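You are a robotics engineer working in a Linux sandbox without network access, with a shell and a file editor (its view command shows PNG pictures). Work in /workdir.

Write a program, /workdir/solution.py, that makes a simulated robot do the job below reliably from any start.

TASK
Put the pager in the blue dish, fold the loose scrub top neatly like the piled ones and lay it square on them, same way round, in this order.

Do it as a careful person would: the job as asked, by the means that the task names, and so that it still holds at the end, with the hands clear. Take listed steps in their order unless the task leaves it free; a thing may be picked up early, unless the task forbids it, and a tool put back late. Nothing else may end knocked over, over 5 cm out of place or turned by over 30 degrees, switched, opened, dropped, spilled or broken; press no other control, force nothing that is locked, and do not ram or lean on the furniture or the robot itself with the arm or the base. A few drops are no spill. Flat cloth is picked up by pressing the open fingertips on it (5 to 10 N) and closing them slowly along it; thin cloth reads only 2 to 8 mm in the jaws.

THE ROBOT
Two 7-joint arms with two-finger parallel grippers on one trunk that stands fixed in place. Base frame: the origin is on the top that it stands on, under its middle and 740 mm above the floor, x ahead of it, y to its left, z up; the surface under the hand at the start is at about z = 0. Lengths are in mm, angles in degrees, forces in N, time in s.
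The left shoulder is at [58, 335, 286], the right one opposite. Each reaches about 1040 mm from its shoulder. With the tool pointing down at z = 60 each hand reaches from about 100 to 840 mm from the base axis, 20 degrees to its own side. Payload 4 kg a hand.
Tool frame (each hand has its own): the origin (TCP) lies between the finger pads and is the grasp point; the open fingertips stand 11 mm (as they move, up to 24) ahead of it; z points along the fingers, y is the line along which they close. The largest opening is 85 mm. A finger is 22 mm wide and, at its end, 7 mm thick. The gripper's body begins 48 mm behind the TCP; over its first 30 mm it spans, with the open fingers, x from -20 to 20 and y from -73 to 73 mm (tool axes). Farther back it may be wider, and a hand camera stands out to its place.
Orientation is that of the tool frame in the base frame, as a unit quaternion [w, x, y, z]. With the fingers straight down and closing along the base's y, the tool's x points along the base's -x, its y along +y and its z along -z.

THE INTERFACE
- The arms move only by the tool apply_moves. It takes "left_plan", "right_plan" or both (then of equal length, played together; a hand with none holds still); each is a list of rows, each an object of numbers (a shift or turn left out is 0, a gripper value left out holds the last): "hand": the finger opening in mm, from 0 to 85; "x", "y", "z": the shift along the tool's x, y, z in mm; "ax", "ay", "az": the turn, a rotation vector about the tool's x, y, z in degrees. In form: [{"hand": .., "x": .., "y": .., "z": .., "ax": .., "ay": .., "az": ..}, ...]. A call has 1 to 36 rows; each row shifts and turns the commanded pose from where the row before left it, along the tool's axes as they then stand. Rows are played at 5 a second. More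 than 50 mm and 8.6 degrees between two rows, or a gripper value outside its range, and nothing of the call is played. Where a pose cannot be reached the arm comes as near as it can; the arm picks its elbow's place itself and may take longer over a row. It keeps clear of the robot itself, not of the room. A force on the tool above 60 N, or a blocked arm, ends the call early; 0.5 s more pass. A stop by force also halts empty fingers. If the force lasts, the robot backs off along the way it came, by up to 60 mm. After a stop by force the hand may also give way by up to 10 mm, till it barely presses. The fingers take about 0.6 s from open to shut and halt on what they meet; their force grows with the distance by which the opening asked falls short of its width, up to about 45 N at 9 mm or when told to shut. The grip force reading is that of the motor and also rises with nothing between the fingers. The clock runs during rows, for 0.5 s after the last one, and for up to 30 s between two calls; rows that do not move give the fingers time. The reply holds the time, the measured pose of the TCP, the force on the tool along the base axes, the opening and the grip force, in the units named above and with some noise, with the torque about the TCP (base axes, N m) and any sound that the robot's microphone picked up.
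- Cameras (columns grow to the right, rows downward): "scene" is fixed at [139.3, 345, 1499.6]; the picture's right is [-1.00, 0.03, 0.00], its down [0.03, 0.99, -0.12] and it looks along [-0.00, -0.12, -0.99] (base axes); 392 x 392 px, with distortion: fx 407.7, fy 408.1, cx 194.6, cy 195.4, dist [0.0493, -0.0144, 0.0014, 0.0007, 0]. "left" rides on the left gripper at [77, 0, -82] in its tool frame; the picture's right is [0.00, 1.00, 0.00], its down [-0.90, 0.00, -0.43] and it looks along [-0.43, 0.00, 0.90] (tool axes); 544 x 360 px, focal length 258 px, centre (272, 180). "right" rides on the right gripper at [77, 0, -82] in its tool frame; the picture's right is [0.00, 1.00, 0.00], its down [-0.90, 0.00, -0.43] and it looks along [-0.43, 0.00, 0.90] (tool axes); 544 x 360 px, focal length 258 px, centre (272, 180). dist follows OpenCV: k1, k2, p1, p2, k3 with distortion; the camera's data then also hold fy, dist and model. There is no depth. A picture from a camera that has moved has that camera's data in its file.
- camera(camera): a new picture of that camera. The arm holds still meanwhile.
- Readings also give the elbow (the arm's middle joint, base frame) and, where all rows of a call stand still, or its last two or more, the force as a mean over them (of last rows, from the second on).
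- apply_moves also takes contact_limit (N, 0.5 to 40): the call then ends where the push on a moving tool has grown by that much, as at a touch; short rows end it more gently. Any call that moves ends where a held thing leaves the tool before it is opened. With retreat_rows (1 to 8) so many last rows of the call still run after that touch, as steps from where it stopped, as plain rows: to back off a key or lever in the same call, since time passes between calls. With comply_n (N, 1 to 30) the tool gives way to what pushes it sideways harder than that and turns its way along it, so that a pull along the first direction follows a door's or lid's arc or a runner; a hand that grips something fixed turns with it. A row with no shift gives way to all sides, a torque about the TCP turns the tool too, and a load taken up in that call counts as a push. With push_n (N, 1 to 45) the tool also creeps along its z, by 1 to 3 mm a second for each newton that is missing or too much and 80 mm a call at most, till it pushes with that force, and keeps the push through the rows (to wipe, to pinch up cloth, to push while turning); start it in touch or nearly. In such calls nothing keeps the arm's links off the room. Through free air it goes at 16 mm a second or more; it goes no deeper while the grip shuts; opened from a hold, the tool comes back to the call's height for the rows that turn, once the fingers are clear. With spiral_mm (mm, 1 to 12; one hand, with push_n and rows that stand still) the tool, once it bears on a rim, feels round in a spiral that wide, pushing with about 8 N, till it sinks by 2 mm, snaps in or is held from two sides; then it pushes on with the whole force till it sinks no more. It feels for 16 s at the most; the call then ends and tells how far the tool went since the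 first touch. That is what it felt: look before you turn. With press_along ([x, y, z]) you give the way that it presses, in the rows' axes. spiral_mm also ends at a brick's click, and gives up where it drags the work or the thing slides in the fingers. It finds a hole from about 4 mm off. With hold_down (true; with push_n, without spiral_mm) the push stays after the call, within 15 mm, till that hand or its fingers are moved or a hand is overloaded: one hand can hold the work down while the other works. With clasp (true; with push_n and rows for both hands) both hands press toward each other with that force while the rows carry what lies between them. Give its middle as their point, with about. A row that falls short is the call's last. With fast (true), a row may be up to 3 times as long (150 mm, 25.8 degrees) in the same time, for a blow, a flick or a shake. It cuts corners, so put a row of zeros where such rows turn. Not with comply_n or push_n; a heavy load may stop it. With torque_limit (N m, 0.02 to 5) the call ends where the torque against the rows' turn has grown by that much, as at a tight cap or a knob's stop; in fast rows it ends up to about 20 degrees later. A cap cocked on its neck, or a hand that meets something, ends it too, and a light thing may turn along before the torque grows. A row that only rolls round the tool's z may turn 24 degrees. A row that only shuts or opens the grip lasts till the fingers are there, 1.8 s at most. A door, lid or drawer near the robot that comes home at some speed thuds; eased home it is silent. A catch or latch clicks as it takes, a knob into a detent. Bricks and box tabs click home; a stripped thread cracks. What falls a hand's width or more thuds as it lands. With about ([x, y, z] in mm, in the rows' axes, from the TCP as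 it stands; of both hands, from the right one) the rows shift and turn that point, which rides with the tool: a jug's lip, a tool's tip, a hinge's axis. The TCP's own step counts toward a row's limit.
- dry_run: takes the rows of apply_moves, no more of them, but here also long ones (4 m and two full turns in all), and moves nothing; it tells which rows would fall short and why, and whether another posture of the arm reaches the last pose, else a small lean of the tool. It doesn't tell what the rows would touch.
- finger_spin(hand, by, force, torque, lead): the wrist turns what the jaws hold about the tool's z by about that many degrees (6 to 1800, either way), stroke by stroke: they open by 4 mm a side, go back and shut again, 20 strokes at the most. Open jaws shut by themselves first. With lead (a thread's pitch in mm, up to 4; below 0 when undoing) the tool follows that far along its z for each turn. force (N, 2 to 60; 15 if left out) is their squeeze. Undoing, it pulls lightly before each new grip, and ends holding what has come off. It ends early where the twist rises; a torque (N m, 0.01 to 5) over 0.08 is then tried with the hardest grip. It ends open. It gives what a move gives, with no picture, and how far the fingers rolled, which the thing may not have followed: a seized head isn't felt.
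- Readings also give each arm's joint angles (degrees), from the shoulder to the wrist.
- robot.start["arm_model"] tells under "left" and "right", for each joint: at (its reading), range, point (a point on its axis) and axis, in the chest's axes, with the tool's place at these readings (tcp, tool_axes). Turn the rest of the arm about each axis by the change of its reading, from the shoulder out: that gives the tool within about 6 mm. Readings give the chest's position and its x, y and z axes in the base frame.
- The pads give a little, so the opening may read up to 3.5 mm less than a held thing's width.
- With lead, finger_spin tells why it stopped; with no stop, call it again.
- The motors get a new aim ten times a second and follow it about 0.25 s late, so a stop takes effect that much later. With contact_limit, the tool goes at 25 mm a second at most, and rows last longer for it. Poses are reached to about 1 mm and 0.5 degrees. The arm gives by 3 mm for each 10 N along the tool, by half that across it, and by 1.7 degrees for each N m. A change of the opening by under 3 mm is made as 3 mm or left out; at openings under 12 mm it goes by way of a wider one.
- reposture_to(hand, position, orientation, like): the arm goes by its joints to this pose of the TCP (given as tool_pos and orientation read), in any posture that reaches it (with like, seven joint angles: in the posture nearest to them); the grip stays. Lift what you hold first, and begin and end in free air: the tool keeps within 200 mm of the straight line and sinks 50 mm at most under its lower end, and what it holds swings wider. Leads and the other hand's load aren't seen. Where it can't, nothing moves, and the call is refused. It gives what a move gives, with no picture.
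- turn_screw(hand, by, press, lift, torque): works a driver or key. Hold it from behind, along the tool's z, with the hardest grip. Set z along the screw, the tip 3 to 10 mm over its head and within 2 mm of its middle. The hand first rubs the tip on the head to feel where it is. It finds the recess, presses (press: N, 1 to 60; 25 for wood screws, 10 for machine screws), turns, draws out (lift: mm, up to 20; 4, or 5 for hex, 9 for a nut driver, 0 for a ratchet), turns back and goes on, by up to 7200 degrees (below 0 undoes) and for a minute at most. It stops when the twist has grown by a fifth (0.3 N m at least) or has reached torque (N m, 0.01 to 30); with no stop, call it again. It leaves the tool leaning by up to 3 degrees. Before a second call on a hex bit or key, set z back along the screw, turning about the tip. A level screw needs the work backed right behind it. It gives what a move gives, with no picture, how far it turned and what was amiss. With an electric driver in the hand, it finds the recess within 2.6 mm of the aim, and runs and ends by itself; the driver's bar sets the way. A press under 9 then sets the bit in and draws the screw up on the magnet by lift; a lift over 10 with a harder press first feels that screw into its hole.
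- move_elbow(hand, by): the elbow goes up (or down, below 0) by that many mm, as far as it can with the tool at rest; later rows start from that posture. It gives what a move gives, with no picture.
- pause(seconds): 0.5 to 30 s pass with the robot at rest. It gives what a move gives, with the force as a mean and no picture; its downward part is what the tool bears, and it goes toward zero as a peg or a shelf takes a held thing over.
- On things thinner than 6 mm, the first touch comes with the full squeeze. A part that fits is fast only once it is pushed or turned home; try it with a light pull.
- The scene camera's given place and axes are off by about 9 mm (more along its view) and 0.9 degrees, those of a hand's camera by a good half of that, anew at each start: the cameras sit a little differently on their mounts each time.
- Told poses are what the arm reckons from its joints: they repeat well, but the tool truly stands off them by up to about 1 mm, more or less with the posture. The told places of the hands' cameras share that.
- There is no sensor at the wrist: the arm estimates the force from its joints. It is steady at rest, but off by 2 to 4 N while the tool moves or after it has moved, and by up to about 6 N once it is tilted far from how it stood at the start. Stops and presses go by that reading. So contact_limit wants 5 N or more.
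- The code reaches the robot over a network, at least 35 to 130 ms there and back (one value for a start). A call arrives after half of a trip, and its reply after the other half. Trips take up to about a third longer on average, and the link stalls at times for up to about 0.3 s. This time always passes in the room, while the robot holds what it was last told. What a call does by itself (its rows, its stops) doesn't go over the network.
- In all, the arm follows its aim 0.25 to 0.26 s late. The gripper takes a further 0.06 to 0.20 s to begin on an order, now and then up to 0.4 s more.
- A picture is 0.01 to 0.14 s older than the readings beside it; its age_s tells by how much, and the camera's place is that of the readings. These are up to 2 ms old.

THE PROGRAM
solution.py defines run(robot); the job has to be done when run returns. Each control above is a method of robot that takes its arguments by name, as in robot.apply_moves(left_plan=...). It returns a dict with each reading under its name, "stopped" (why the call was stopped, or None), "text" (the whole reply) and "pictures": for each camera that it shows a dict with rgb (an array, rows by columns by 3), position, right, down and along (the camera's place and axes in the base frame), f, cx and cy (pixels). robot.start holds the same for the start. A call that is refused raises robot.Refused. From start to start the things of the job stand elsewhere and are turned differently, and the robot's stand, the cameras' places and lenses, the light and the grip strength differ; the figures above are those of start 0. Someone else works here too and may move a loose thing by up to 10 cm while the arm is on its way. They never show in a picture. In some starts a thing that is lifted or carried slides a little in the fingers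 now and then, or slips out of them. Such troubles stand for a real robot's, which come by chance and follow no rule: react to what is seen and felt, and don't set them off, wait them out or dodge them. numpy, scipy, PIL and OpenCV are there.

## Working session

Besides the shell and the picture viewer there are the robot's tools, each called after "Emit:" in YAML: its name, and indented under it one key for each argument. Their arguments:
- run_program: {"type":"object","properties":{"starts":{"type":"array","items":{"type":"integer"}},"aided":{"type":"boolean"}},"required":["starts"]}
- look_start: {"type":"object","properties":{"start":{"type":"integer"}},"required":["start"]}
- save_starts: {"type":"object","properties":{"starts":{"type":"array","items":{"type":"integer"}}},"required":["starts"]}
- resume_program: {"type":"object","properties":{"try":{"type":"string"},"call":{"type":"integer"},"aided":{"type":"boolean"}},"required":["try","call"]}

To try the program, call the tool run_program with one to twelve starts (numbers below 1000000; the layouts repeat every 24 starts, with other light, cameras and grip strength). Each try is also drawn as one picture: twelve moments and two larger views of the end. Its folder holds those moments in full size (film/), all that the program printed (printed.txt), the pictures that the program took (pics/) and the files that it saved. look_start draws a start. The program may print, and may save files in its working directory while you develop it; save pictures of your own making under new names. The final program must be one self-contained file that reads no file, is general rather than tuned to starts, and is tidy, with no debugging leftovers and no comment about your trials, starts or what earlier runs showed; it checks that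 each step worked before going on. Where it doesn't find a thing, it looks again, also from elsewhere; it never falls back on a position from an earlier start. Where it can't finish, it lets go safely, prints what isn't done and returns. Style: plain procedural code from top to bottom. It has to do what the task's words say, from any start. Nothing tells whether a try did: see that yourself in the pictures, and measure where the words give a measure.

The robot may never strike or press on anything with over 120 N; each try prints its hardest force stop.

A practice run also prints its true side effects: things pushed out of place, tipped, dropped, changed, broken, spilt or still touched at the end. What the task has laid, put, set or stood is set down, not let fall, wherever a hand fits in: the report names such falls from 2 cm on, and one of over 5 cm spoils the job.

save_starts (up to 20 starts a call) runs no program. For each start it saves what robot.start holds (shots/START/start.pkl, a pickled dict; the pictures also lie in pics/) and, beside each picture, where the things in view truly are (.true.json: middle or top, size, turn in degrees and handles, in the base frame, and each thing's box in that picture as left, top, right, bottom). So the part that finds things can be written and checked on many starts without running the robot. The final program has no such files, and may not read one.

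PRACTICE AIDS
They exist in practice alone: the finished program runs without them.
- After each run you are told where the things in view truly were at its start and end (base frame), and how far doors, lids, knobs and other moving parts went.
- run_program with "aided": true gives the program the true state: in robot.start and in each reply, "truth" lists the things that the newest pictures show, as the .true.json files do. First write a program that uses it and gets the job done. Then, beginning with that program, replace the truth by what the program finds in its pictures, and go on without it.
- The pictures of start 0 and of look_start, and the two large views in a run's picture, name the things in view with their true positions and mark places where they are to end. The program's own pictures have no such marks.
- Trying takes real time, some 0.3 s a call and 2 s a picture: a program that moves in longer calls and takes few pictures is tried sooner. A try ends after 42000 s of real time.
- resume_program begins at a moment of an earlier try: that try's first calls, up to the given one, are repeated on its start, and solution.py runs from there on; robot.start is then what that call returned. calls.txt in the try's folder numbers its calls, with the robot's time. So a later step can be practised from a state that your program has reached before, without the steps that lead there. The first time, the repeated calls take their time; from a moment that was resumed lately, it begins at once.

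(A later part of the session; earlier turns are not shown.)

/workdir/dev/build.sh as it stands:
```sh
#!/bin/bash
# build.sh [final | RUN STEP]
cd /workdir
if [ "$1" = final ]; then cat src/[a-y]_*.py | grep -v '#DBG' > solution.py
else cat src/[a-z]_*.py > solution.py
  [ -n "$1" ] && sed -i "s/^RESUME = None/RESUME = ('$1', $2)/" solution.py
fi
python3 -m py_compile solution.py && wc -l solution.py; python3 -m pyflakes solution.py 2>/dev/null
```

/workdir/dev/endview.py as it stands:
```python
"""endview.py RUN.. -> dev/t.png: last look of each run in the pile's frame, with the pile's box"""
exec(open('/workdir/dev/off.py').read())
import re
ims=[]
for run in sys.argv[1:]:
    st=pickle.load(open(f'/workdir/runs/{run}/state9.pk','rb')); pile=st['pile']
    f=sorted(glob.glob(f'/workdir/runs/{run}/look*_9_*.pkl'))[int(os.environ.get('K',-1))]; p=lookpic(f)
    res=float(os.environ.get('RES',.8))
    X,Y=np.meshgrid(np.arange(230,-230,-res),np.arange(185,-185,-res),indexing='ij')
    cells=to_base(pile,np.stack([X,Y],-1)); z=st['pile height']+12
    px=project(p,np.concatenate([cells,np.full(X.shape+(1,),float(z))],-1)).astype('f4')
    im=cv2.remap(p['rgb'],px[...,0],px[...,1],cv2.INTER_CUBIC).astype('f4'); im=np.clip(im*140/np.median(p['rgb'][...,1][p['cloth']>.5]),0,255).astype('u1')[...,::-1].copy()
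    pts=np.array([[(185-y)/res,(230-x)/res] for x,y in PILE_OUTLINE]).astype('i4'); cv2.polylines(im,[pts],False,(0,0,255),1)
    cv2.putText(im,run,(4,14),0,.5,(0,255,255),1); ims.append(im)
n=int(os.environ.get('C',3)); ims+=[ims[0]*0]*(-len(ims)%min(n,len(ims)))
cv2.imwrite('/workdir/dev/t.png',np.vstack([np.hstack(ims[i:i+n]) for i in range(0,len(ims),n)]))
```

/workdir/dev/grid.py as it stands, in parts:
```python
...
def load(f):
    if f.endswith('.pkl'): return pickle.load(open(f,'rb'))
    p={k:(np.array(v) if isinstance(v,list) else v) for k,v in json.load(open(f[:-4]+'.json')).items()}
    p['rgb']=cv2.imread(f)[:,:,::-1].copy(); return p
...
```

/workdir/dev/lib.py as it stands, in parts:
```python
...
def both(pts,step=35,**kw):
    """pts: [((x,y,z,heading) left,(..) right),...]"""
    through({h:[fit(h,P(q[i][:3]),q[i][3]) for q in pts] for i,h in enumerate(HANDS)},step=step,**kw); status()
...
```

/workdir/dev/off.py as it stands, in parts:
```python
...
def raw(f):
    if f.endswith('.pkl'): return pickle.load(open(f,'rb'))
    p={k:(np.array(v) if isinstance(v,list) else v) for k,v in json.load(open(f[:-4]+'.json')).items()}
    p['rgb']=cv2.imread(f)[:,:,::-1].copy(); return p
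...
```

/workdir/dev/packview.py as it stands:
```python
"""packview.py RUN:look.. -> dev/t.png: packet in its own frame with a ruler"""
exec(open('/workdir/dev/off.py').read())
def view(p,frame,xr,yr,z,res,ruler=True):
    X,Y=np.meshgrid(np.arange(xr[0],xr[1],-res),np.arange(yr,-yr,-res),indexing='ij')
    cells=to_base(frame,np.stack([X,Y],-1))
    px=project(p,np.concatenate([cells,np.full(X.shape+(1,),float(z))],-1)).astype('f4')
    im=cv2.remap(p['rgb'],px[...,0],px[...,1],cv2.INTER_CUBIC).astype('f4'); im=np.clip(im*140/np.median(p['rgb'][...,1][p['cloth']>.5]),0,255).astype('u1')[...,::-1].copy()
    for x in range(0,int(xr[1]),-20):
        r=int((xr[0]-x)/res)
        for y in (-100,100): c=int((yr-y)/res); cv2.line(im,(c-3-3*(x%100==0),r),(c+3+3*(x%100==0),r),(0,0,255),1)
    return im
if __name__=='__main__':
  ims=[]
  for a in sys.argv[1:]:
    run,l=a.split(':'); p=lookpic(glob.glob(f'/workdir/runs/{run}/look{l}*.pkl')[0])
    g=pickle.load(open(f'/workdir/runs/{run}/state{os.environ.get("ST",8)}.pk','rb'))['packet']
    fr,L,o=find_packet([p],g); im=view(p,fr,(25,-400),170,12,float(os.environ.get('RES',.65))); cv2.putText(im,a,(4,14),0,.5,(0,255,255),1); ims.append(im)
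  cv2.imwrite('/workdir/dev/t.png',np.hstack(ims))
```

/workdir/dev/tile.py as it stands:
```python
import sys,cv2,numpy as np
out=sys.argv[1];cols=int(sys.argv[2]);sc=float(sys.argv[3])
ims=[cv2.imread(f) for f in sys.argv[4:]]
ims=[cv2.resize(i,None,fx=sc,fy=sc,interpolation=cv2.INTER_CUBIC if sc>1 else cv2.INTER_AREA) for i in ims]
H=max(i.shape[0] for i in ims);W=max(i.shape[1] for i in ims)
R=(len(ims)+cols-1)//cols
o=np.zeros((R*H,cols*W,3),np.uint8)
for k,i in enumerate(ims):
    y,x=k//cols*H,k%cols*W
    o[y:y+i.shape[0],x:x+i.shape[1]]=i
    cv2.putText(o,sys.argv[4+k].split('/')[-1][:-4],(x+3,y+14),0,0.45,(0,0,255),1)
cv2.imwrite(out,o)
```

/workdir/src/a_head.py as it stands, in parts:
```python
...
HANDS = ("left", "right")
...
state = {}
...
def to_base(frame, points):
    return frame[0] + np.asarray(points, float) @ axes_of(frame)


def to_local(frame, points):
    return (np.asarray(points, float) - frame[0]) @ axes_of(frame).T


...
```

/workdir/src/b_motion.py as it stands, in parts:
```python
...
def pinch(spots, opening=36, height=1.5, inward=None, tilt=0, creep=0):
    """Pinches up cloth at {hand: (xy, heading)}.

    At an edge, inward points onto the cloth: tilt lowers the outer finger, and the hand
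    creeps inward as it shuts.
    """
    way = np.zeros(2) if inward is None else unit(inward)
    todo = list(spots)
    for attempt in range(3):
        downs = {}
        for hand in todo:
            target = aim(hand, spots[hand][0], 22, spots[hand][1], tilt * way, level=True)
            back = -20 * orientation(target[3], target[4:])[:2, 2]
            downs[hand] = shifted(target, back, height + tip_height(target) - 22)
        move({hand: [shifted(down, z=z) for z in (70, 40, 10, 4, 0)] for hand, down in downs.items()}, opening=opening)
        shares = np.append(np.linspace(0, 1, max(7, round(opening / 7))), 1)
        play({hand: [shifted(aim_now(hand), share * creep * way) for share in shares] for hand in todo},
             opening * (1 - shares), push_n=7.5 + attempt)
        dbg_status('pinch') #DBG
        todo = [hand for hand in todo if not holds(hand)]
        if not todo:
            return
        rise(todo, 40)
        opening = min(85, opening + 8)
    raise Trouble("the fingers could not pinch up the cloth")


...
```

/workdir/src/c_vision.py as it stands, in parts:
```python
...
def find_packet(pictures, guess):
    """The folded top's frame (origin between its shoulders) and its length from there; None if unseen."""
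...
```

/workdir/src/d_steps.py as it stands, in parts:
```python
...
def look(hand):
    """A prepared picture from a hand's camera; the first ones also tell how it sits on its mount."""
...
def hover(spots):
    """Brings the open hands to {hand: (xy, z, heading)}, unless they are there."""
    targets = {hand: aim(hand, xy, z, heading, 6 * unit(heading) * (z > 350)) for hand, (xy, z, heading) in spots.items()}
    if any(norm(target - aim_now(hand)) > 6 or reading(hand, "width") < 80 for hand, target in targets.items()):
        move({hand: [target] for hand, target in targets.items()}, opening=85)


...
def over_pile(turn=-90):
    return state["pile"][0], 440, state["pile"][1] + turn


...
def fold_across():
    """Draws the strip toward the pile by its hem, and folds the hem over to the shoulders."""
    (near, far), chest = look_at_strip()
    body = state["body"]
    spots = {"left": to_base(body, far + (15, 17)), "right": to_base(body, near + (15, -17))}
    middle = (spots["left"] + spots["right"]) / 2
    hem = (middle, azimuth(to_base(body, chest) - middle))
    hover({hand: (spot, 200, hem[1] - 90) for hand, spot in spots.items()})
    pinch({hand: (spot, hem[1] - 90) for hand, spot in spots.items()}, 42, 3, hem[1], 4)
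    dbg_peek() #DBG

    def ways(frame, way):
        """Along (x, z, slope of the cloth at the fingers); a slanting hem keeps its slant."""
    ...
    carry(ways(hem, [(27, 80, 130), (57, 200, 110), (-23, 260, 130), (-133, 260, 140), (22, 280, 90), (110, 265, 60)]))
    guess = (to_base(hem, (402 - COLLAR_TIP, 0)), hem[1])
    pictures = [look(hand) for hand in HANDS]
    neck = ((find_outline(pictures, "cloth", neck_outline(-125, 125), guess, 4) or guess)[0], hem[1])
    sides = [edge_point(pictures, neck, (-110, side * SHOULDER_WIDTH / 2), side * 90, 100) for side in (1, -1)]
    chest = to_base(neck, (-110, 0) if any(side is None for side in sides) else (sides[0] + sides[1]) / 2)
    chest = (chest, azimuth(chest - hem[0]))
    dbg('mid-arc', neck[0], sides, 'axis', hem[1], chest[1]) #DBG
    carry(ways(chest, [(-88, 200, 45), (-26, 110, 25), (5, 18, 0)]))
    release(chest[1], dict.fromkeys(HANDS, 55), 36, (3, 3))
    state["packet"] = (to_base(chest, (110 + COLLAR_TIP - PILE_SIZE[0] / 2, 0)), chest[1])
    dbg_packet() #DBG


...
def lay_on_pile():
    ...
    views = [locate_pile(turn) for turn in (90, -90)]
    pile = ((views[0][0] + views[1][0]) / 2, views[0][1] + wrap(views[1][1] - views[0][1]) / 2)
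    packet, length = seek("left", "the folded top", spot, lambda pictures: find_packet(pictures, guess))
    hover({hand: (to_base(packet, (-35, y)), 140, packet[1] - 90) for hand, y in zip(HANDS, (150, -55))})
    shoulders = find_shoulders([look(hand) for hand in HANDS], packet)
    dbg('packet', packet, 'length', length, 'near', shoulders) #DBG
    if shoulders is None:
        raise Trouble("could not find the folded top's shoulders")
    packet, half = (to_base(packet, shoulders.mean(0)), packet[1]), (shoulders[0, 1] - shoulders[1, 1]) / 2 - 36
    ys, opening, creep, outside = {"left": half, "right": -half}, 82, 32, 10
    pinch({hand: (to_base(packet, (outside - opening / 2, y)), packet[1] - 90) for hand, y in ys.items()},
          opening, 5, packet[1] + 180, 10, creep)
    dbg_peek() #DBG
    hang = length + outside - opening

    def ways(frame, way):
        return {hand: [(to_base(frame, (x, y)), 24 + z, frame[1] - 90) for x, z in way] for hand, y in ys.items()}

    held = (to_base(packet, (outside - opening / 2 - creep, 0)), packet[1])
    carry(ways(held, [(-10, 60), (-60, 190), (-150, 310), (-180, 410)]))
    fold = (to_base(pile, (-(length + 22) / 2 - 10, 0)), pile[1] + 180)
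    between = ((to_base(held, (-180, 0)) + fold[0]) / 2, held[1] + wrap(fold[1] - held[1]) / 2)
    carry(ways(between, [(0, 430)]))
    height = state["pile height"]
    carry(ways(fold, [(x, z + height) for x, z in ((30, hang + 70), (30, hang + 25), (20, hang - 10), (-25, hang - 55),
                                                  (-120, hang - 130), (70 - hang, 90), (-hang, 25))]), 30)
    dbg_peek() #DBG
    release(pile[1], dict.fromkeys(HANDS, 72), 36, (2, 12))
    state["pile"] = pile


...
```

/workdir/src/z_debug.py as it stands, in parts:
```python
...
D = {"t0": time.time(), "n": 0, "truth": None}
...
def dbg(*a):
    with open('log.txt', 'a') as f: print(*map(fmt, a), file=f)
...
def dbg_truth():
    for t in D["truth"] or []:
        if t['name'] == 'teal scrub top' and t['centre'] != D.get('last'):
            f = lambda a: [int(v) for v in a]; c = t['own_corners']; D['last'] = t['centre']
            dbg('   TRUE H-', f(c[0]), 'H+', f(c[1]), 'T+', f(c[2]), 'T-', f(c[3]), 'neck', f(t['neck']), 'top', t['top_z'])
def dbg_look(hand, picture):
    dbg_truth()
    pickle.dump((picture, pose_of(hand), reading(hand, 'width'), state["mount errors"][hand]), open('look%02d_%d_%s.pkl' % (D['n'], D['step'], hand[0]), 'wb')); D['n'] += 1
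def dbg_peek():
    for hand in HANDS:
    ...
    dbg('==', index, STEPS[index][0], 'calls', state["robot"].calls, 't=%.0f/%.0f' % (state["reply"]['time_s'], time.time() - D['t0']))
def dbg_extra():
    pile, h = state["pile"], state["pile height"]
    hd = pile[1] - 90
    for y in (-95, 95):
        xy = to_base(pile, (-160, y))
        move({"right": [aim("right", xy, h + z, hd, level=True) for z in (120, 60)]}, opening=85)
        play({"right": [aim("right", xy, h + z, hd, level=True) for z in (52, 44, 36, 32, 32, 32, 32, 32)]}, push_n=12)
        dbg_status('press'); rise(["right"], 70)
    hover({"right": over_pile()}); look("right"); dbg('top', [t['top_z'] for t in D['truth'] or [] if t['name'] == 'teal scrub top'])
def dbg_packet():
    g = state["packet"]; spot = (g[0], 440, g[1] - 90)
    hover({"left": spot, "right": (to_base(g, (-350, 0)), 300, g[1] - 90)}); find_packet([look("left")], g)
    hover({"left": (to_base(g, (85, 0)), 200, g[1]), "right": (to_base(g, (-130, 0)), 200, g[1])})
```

View /workdir/dev/t.png

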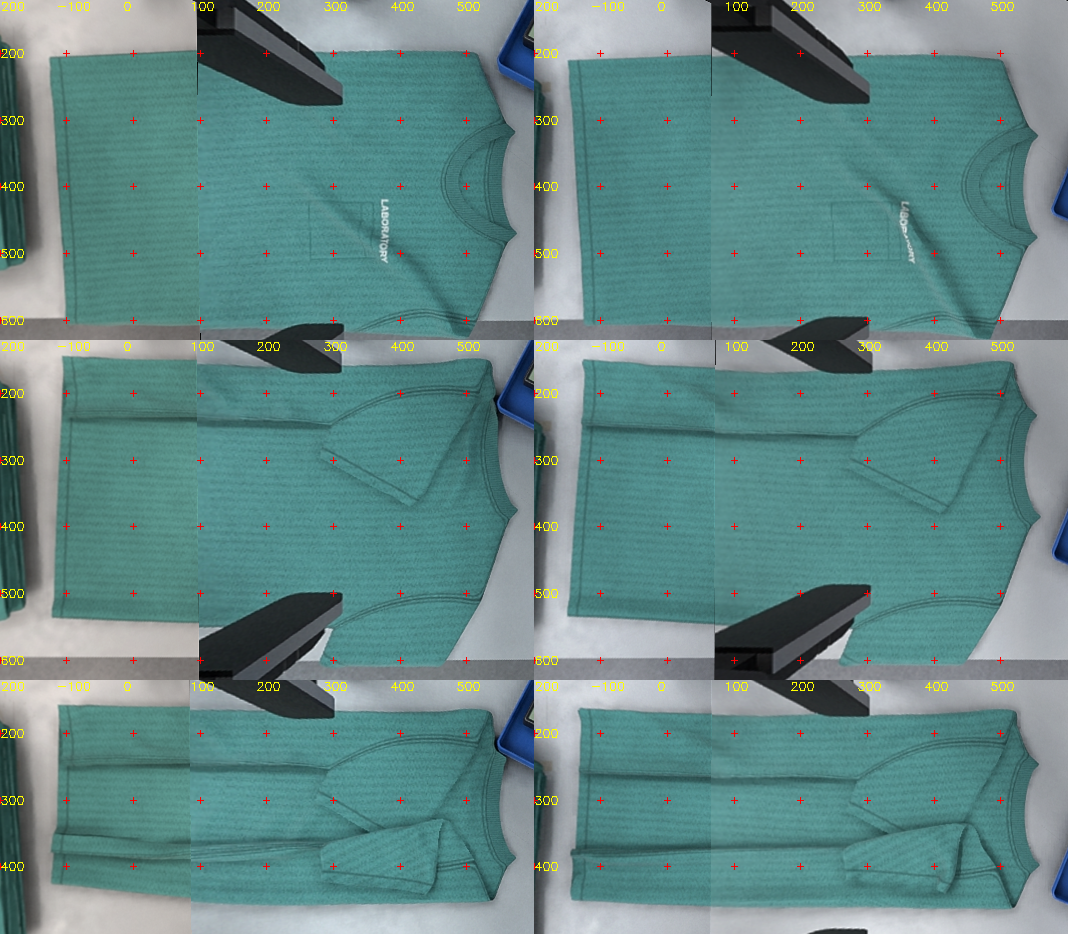

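```bash
cd /workdir
python3 - <<'E'
import re
s=open('/workdir/dev/packview.py').read()
s=s.replace("fr,L,o=find_packet([p],g); im=view(p,fr,(25,-400)","fr,L=find_packet([p],g); fr=(to_base(fr,(20,0)),fr[1]); im=view(p,fr,(25,-400)")
s=s.replace('''g=pickle.load(open(f'/workdir/runs/{run}/state{os.environ.get("ST",8)}.pk','rb'))['packet']''','''g=pickle.load(open(f'/workdir/runs/{run}/state{7 if "_6" in l else 8}.pk','rb'))['packet']''')
open('/workdir/dev/packview.py','w').write(s)
E
ls runs/026_start72 runs/026_start29 | grep -e '_[68]_' | tr '\n' ' '; RES=0.85 python3 dev/packview.py 026_start72:19_6 026_start72:22_8 026_start29:19_6 026_start29:22_8;  python3 dev/tile.py dev/t2.png 4 0.75 runs/026_start72/peek*_8_*.png runs/026_start29/peek*_8_*.png
```

```text
look15_6_l.pkl look16_6_r.pkl look19_6_l.pkl look20_6_r.pkl look21_6_l.pkl look22_8_r.pkl look23_8_r.pkl look24_8_l.pkl look25_8_l.pkl look26_8_r.pkl peek17_6_l.png peek18_6_r.png peek27_8_l.png peek28_8_r.png peek29_8_l.png peek30_8_r.png look15_6_l.pkl look16_6_r.pkl look19_6_l.pkl look20_6_r.pkl look21_6_l.pkl look22_8_r.pkl look23_8_r.pkl look24_8_l.pkl look25_8_l.pkl look26_8_r.pkl peek17_6_l.png peek18_6_r.png peek27_8_l.png peek28_8_r.png peek29_8_l.png peek30_8_r.png Traceback (most recent call last):
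  File "/workdir/dev/packview.py", line 17, in <module>
    fr,L=find_packet([p],g); fr=(to_base(fr,(20,0)),fr[1]); im=view(p,fr,(25,-400),170,12,float(os.environ.get('RES',.65))); cv2.putText(im,a,(4,14),0,.5,(0,255,255),1); ims.append(im)
    ^^^^
TypeError: cannot unpack non-iterable NoneType object
```

View /workdir/dev/t.png

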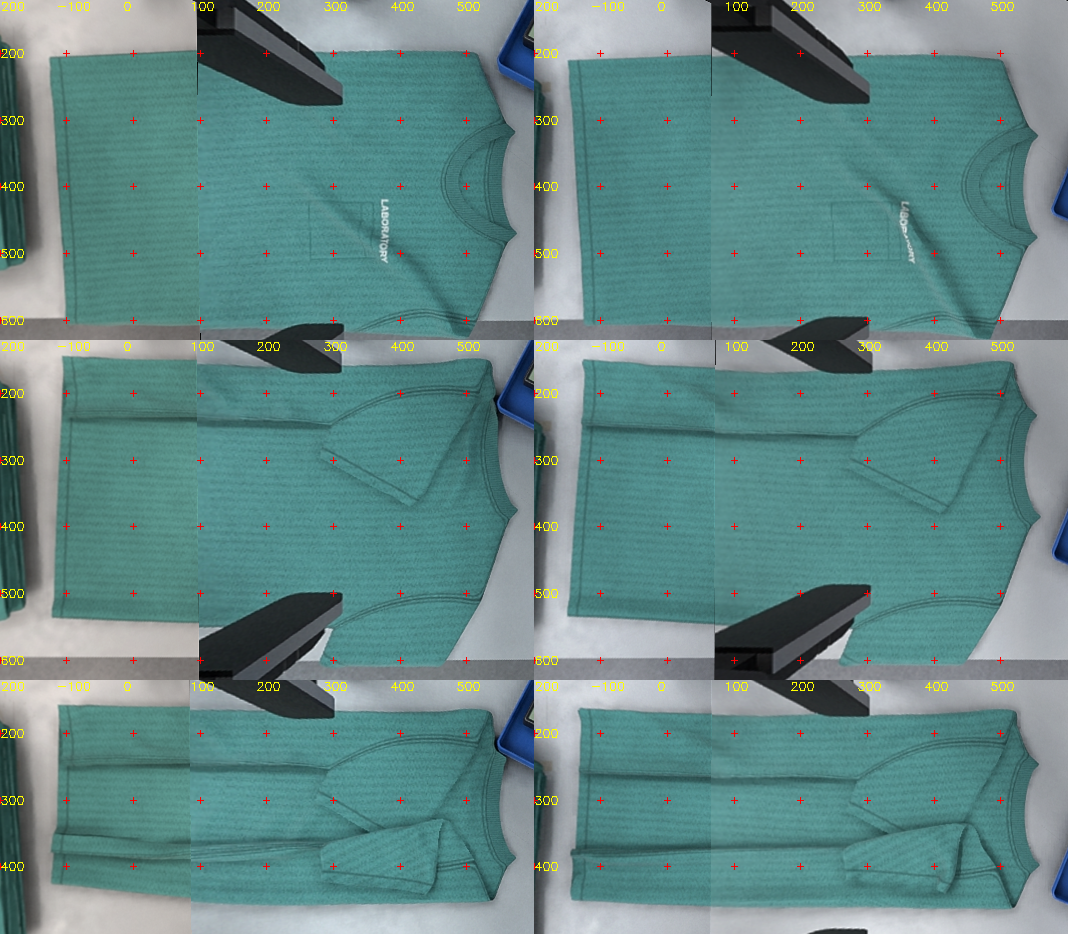

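View /workdir/dev/t2.png

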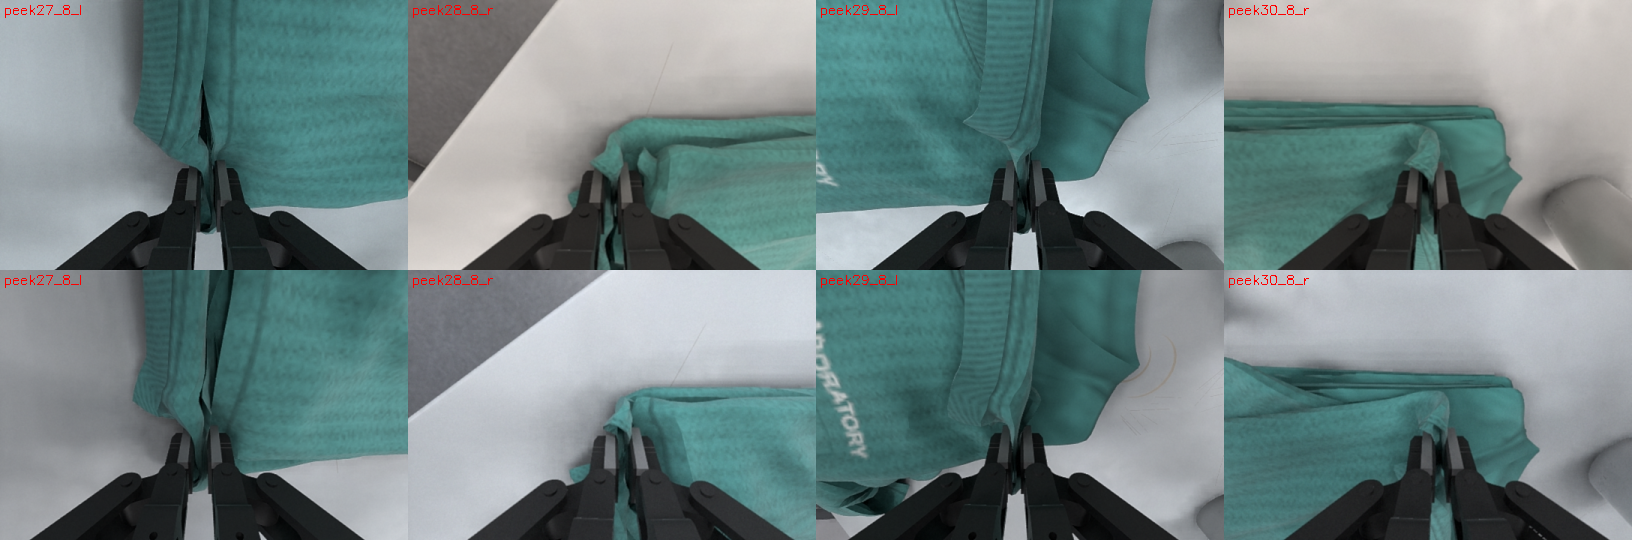

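```bash
cd /workdir && RES=0.85 python3 dev/packview.py 026_start72:21_6 026_start72:24_8 026_start29:21_6 026_start29:24_8 >/dev/null; cp dev/t.png dev/t2.png; RES=1.0 python3 dev/endview.py 026_start72 026_start29
```

```text
(no output)
```

View /workdir/dev/t2.png

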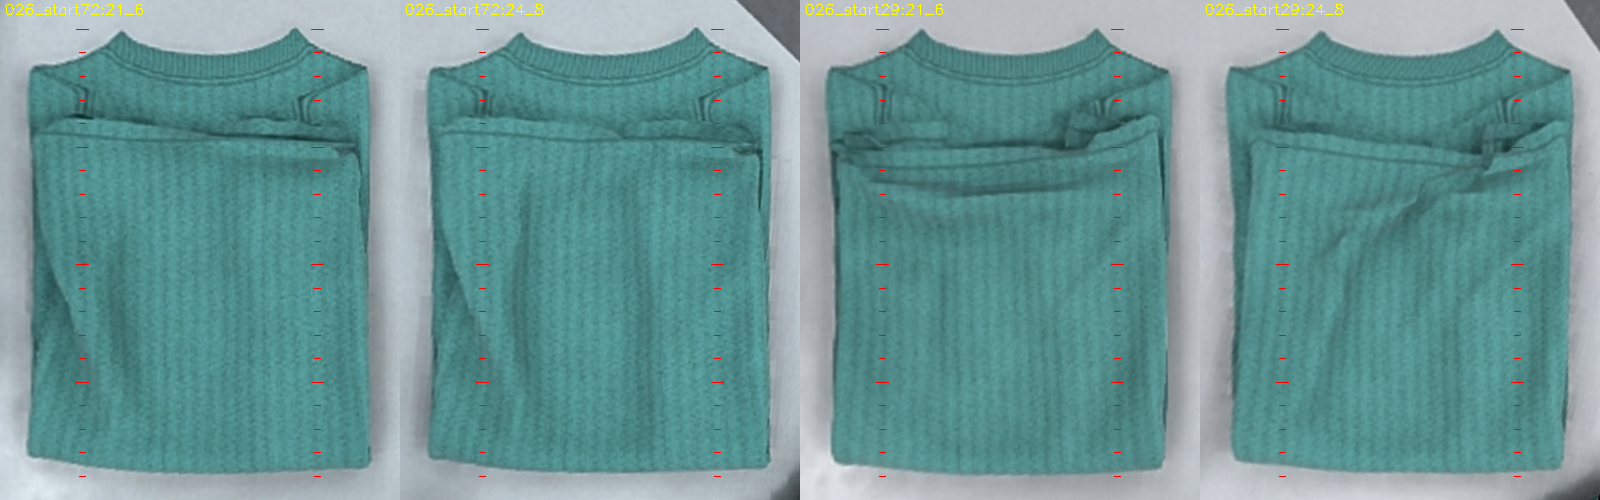

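View /workdir/dev/t.png

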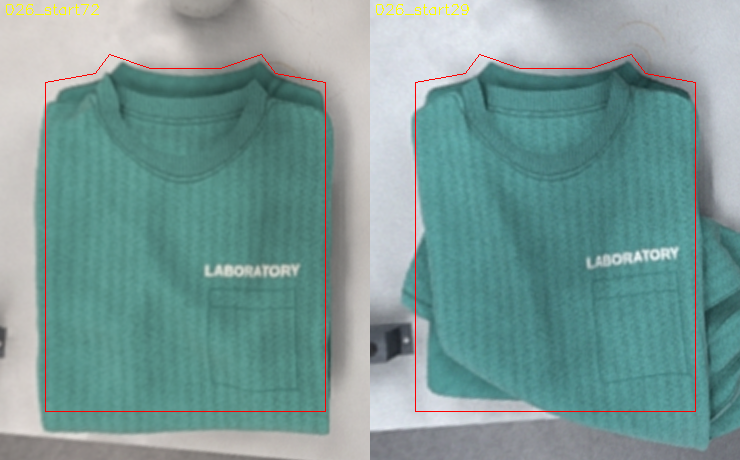

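```bash
cd /workdir
python3 - <<'E'
p='src/d_steps.py'; s=open(p).read()
s=s.replace("far + (15, 17)","far + (15, 6)").replace("near + (15, -17)","near + (15, -6)")
s=s.replace("[(-88, 200, 45), (-26, 110, 25), (5, 18, 0)]","[(-96, 200, 45), (-34, 110, 25), (-3, 18, 0)]")
s=s.replace("shoulders[1, 1]) / 2 - 36","shoulders[1, 1]) / 2 - 42")
s=s.replace('"right": -half}, 82, 32, 10','"right": -half}, 85, 36, -4')
s=s.replace("opening, 5, packet[1] + 180, 10, creep)","opening, -2, packet[1] + 180, 10, creep)")
s=s.replace("dict.fromkeys(HANDS, 72), 36, (2, 12))","dict.fromkeys(HANDS, 92), 36, (2, 14))")
s=s.replace("(-(length + 22) / 2 - 10, 0)","(-(length + 22) / 2 - 2, 0)")
open(p,'w').write(s)
p='src/b_motion.py'; s=open(p).read()
s=s.replace("shares = np.append(np.linspace(0, 1, max(7, round(opening / 7))), 1)","shares = np.array([0, *np.linspace(0, 1, max(7, round(opening / 7))), 1])")
open(p,'w').write(s)
p='src/z_debug.py'; s=open(p).read()
s=s.replace("""'top', t['top_z'])
def dbg_look""","""'top', t['top_z'])
            if D['step'] >= 8:
                fr = state['packet'] if t['centre'][2] < 40 else state['pile']
                if D['step'] == 9 or t['centre'][2] < 40: dbg('   CORNERS', [tuple(f(to_local(fr, q[:2]))) + (int(q[2]),) for q in t['corners']], 'neck', f(to_local(fr, t['neck'][:2])), 'H', [f(to_local(fr, q[:2])) for q in c[:2]], t['lies_open'])
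def dbg_look""")
i=s.index('def dbg_extra'); j=s.index('def dbg_packet')
s=s[:i]+'''def dbg_extra():
    pile, h = state["pile"], state["pile height"]
    for x in (-185,):
        hover({"right": (to_base(pile, (x, 0)), h + 190, pile[1] - 90)}); look("right")
    hover({"right": over_pile()}); look("right")
'''+s[j:]
open(p,'w').write(s)
E
dev/build.sh 023_start28 8; python3 dev/mock.py 2>&1 | tail -12 | cut -c1-170
```

```text
1063 solution.py
  packet L 373 W 279 284 [[   2.5  142.5]
 [   1.5 -141.5]]
packet ([492.2 191.9] 40.12) length 352.6 near [[   0.5  144.5]
 [  -2.5 -142.5]]
  pinch t=150/6  |l [365, 219, 21] w4 F[0, 0, 0] |r [496, 63, 21] w4 F[0, 0, 0]
  carried t=154/6  |l [225, 100, 434] w4 F[0, 0, 0] |r [356, -55, 434] w4 F[0, 0, 0]
  carried t=156/6  |l [386, -48, 454] w4 F[0, 0, 0] |r [463, -236, 454] w4 F[0, 0, 0]
      ! left [ 289. -224.  104.] strain 1 lean 33 rel 40
  carried t=162/6  |l [289, -224, 104] w4 F[0, 0, 0] |r [303, -427, 104] w4 F[0, 0, 0]
== 9 checking that it lies square calls 100 t=166/6
lettering [-15.2 -72.7] 0.01154
The pager is in the dish and the folded top lies on the pile.
```

Emit:
resume_program:
  try: "023_start28"
  call: 77
  aided: true

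```text
start 28: the program ran to its end; ended at 230 s after 26 calls; force stops 0; side effects: none; picture: runs/027_start28/film.png
truly, at the start (base frame, mm): pager middle [280.0, -105.0, 10.0], turned 110.0 degrees; dish top [384.0, 651.0, 4.0], turned 117.0 degrees; teal scrub top middle [327.0, 241.0, 7.0], its own corners (two of the hem, then the upper outer ends) [[579.0, 374.0, 2.0], [370.0, -76.0, 2.0], [387.0, -66.0, 5.0], [279.0, 303.0, 9.0]], the middle of its top edge [513.0, 298.0, 6.0], 49% lying open; blue dish middle [384.0, 651.0, 13.0], turned 117.0 degrees; folded teal scrub top middle [358.0, -318.0, 49.0], turned 99.0 degrees
truly, at the end (base frame, mm): pager middle [383.0, 648.0, 14.0], turned -63.0 degrees; dish top [384.0, 651.0, 4.0], turned 117.0 degrees; teal scrub top middle [373.0, -319.0, 72.0], its own corners (two of the hem, then the upper outer ends) [[237.0, -382.0, 66.0], [222.0, -286.0, 70.0], [339.0, -383.0, 78.0], [295.0, -402.0, 68.0]], the middle of its top edge [199.0, -337.0, 61.0], 27% lying open; folded teal scrub top middle [358.0, -318.0, 49.0], turned 99.0 degrees; folded teal scrub top middle [350.0, -317.0, 29.0], turned 100.0 degrees; folded teal scrub top middle [345.0, -327.0, 9.0], turned 97.0 degrees
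The pager is in the dish and the folded top lies on the pile.
```

```bash
cd /workdir; cut -c1-190 runs/027_start28/log.txt; RES=0.9 python3 dev/endview.py 027_start28 025_start28; python3 dev/tile.py dev/t2.png 3 0.85 runs/027_start28/peek*_8_*.png $(ls runs/027_start28/pics/*png | tail -2)
```

```text
== 8 laying it on the pile calls 0 t=178/2242
   TRUE H- (489 161 9) H+ (418 243 7) T+ (454 96 5) T- (473 112 9) neck (488 228 2) top 45
   CORNERS ((159 -119 5) (135 156 11) (-190 118 20) (-163 -143 33)) neck (162 16) H ((120 -35) (118 73)) 0.29
pile [ 359.3 -320.3] 189.1
pile [ 353.5 -311.5] 189.3
  packet L 366 W 270 272 [[   2.5  139.5]
 [   5.5 -135.5]]
packet ([487.7 225.8] 45.33) length 348.4 near [[  -0.5  142.5]
 [  -0.5 -131.5]]
  pinch t=202/2386  |l [364, 240, 32] w9.7 F[0, 1, 9] |r [496, 110, 31] w10.8 F[-2, -1, 13]
   TRUE H- (471 141 45) H+ (395 225 42) T+ (454 98 3) T- (472 115 5) neck (446 189 3) top 50
   CORNERS ((111 -108 26) (88 130 20) (-185 122 21) (-162 -141 34)) neck (105 13) H ((93 -39) (89 74)) 0.24
   TRUE H- (471 141 45) H+ (395 225 42) T+ (454 98 4) T- (473 115 6) neck (446 189 3) top 50
   CORNERS ((110 -109 26) (88 130 20) (-185 122 21) (-162 -141 34)) neck (105 13) H ((93 -39) (89 74)) 0.24
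  carried t=206/2513  |l [232, 108, 430] w9.2 F[0, -1, -3] |r [366, -25, 428] w9.2 F[-1, -1, 1]
  carried t=209/2577  |l [376, -36, 455] w9.2 F[-2, -2, -2] |r [463, -207, 454] w9.2 F[-1, 1, 0]
  carried t=215/2751  |l [270, -235, 109] w9.2 F[1, -2, 1] |r [301, -421, 109] w9.7 F[1, -1, 3]
   TRUE H- (291 -379 121) H+ (283 -269 119) T+ (344 -383 76) T- (298 -401 72) neck (308 -325 84) top 128
== 9 checking that it lies square calls 20 t=220/2896
   TRUE H- (237 -382 66) H+ (222 -286 70) T+ (339 -383 78) T- (295 -402 68) neck (199 -337 61) top 108
   CORNERS ((-157 132 64) (-169 -136 80) (149 -117 79) (149 122 74)) neck (158 -4) H ((128 46) (127 -50)) 0.27
lettering [ -9.6 -73.1] 4.05
```

View /workdir/dev/t.png

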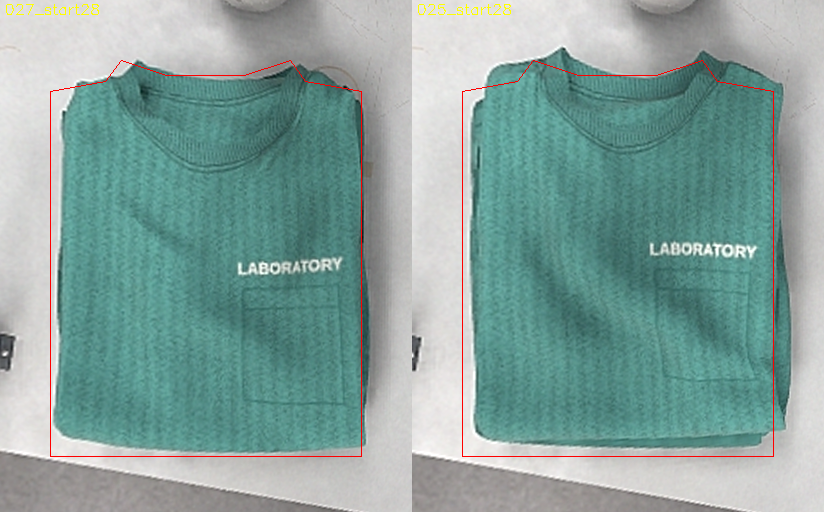

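View /workdir/dev/t2.png

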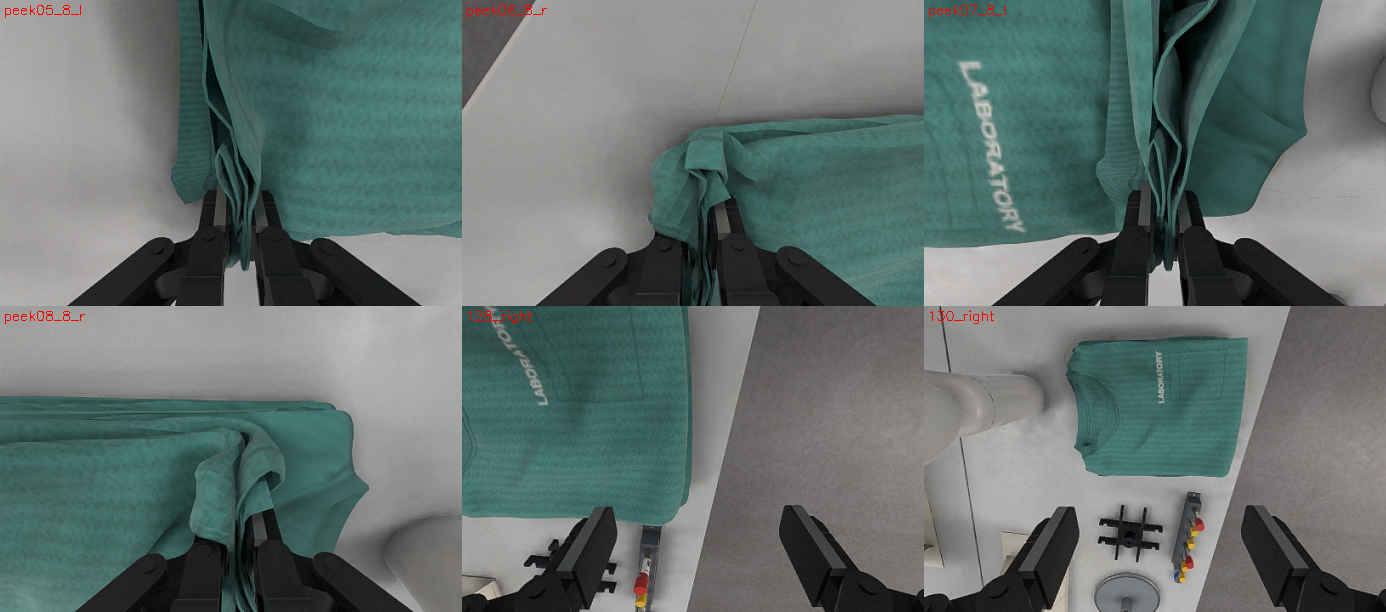

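```bash
cd /workdir
python3 - <<'E'
exec(open('/workdir/dev/off.py').read())
r='/workdir/runs/027_start28/'
fs=sorted(glob.glob(r+'look*_9_*.pkl')); print(fs)
a=raw(fs[0])[0]['rgb'][30:210,155:290,::-1]; a=cv2.resize(a,None,fx=4.5,fy=4.5,interpolation=cv2.INTER_CUBIC)
b=cv2.imread(r+'film.png')[600:1000,658:1262][20:260,170:450]; b=cv2.resize(b,(945,810),interpolation=cv2.INTER_CUBIC)
cv2.imwrite('dev/t.png',np.hstack([a,b]))
E
```

```text
['/workdir/runs/027_start28/look09_9_r.pkl', '/workdir/runs/027_start28/look10_9_r.pkl', '/workdir/runs/027_start28/look11_9_r.pkl']
```

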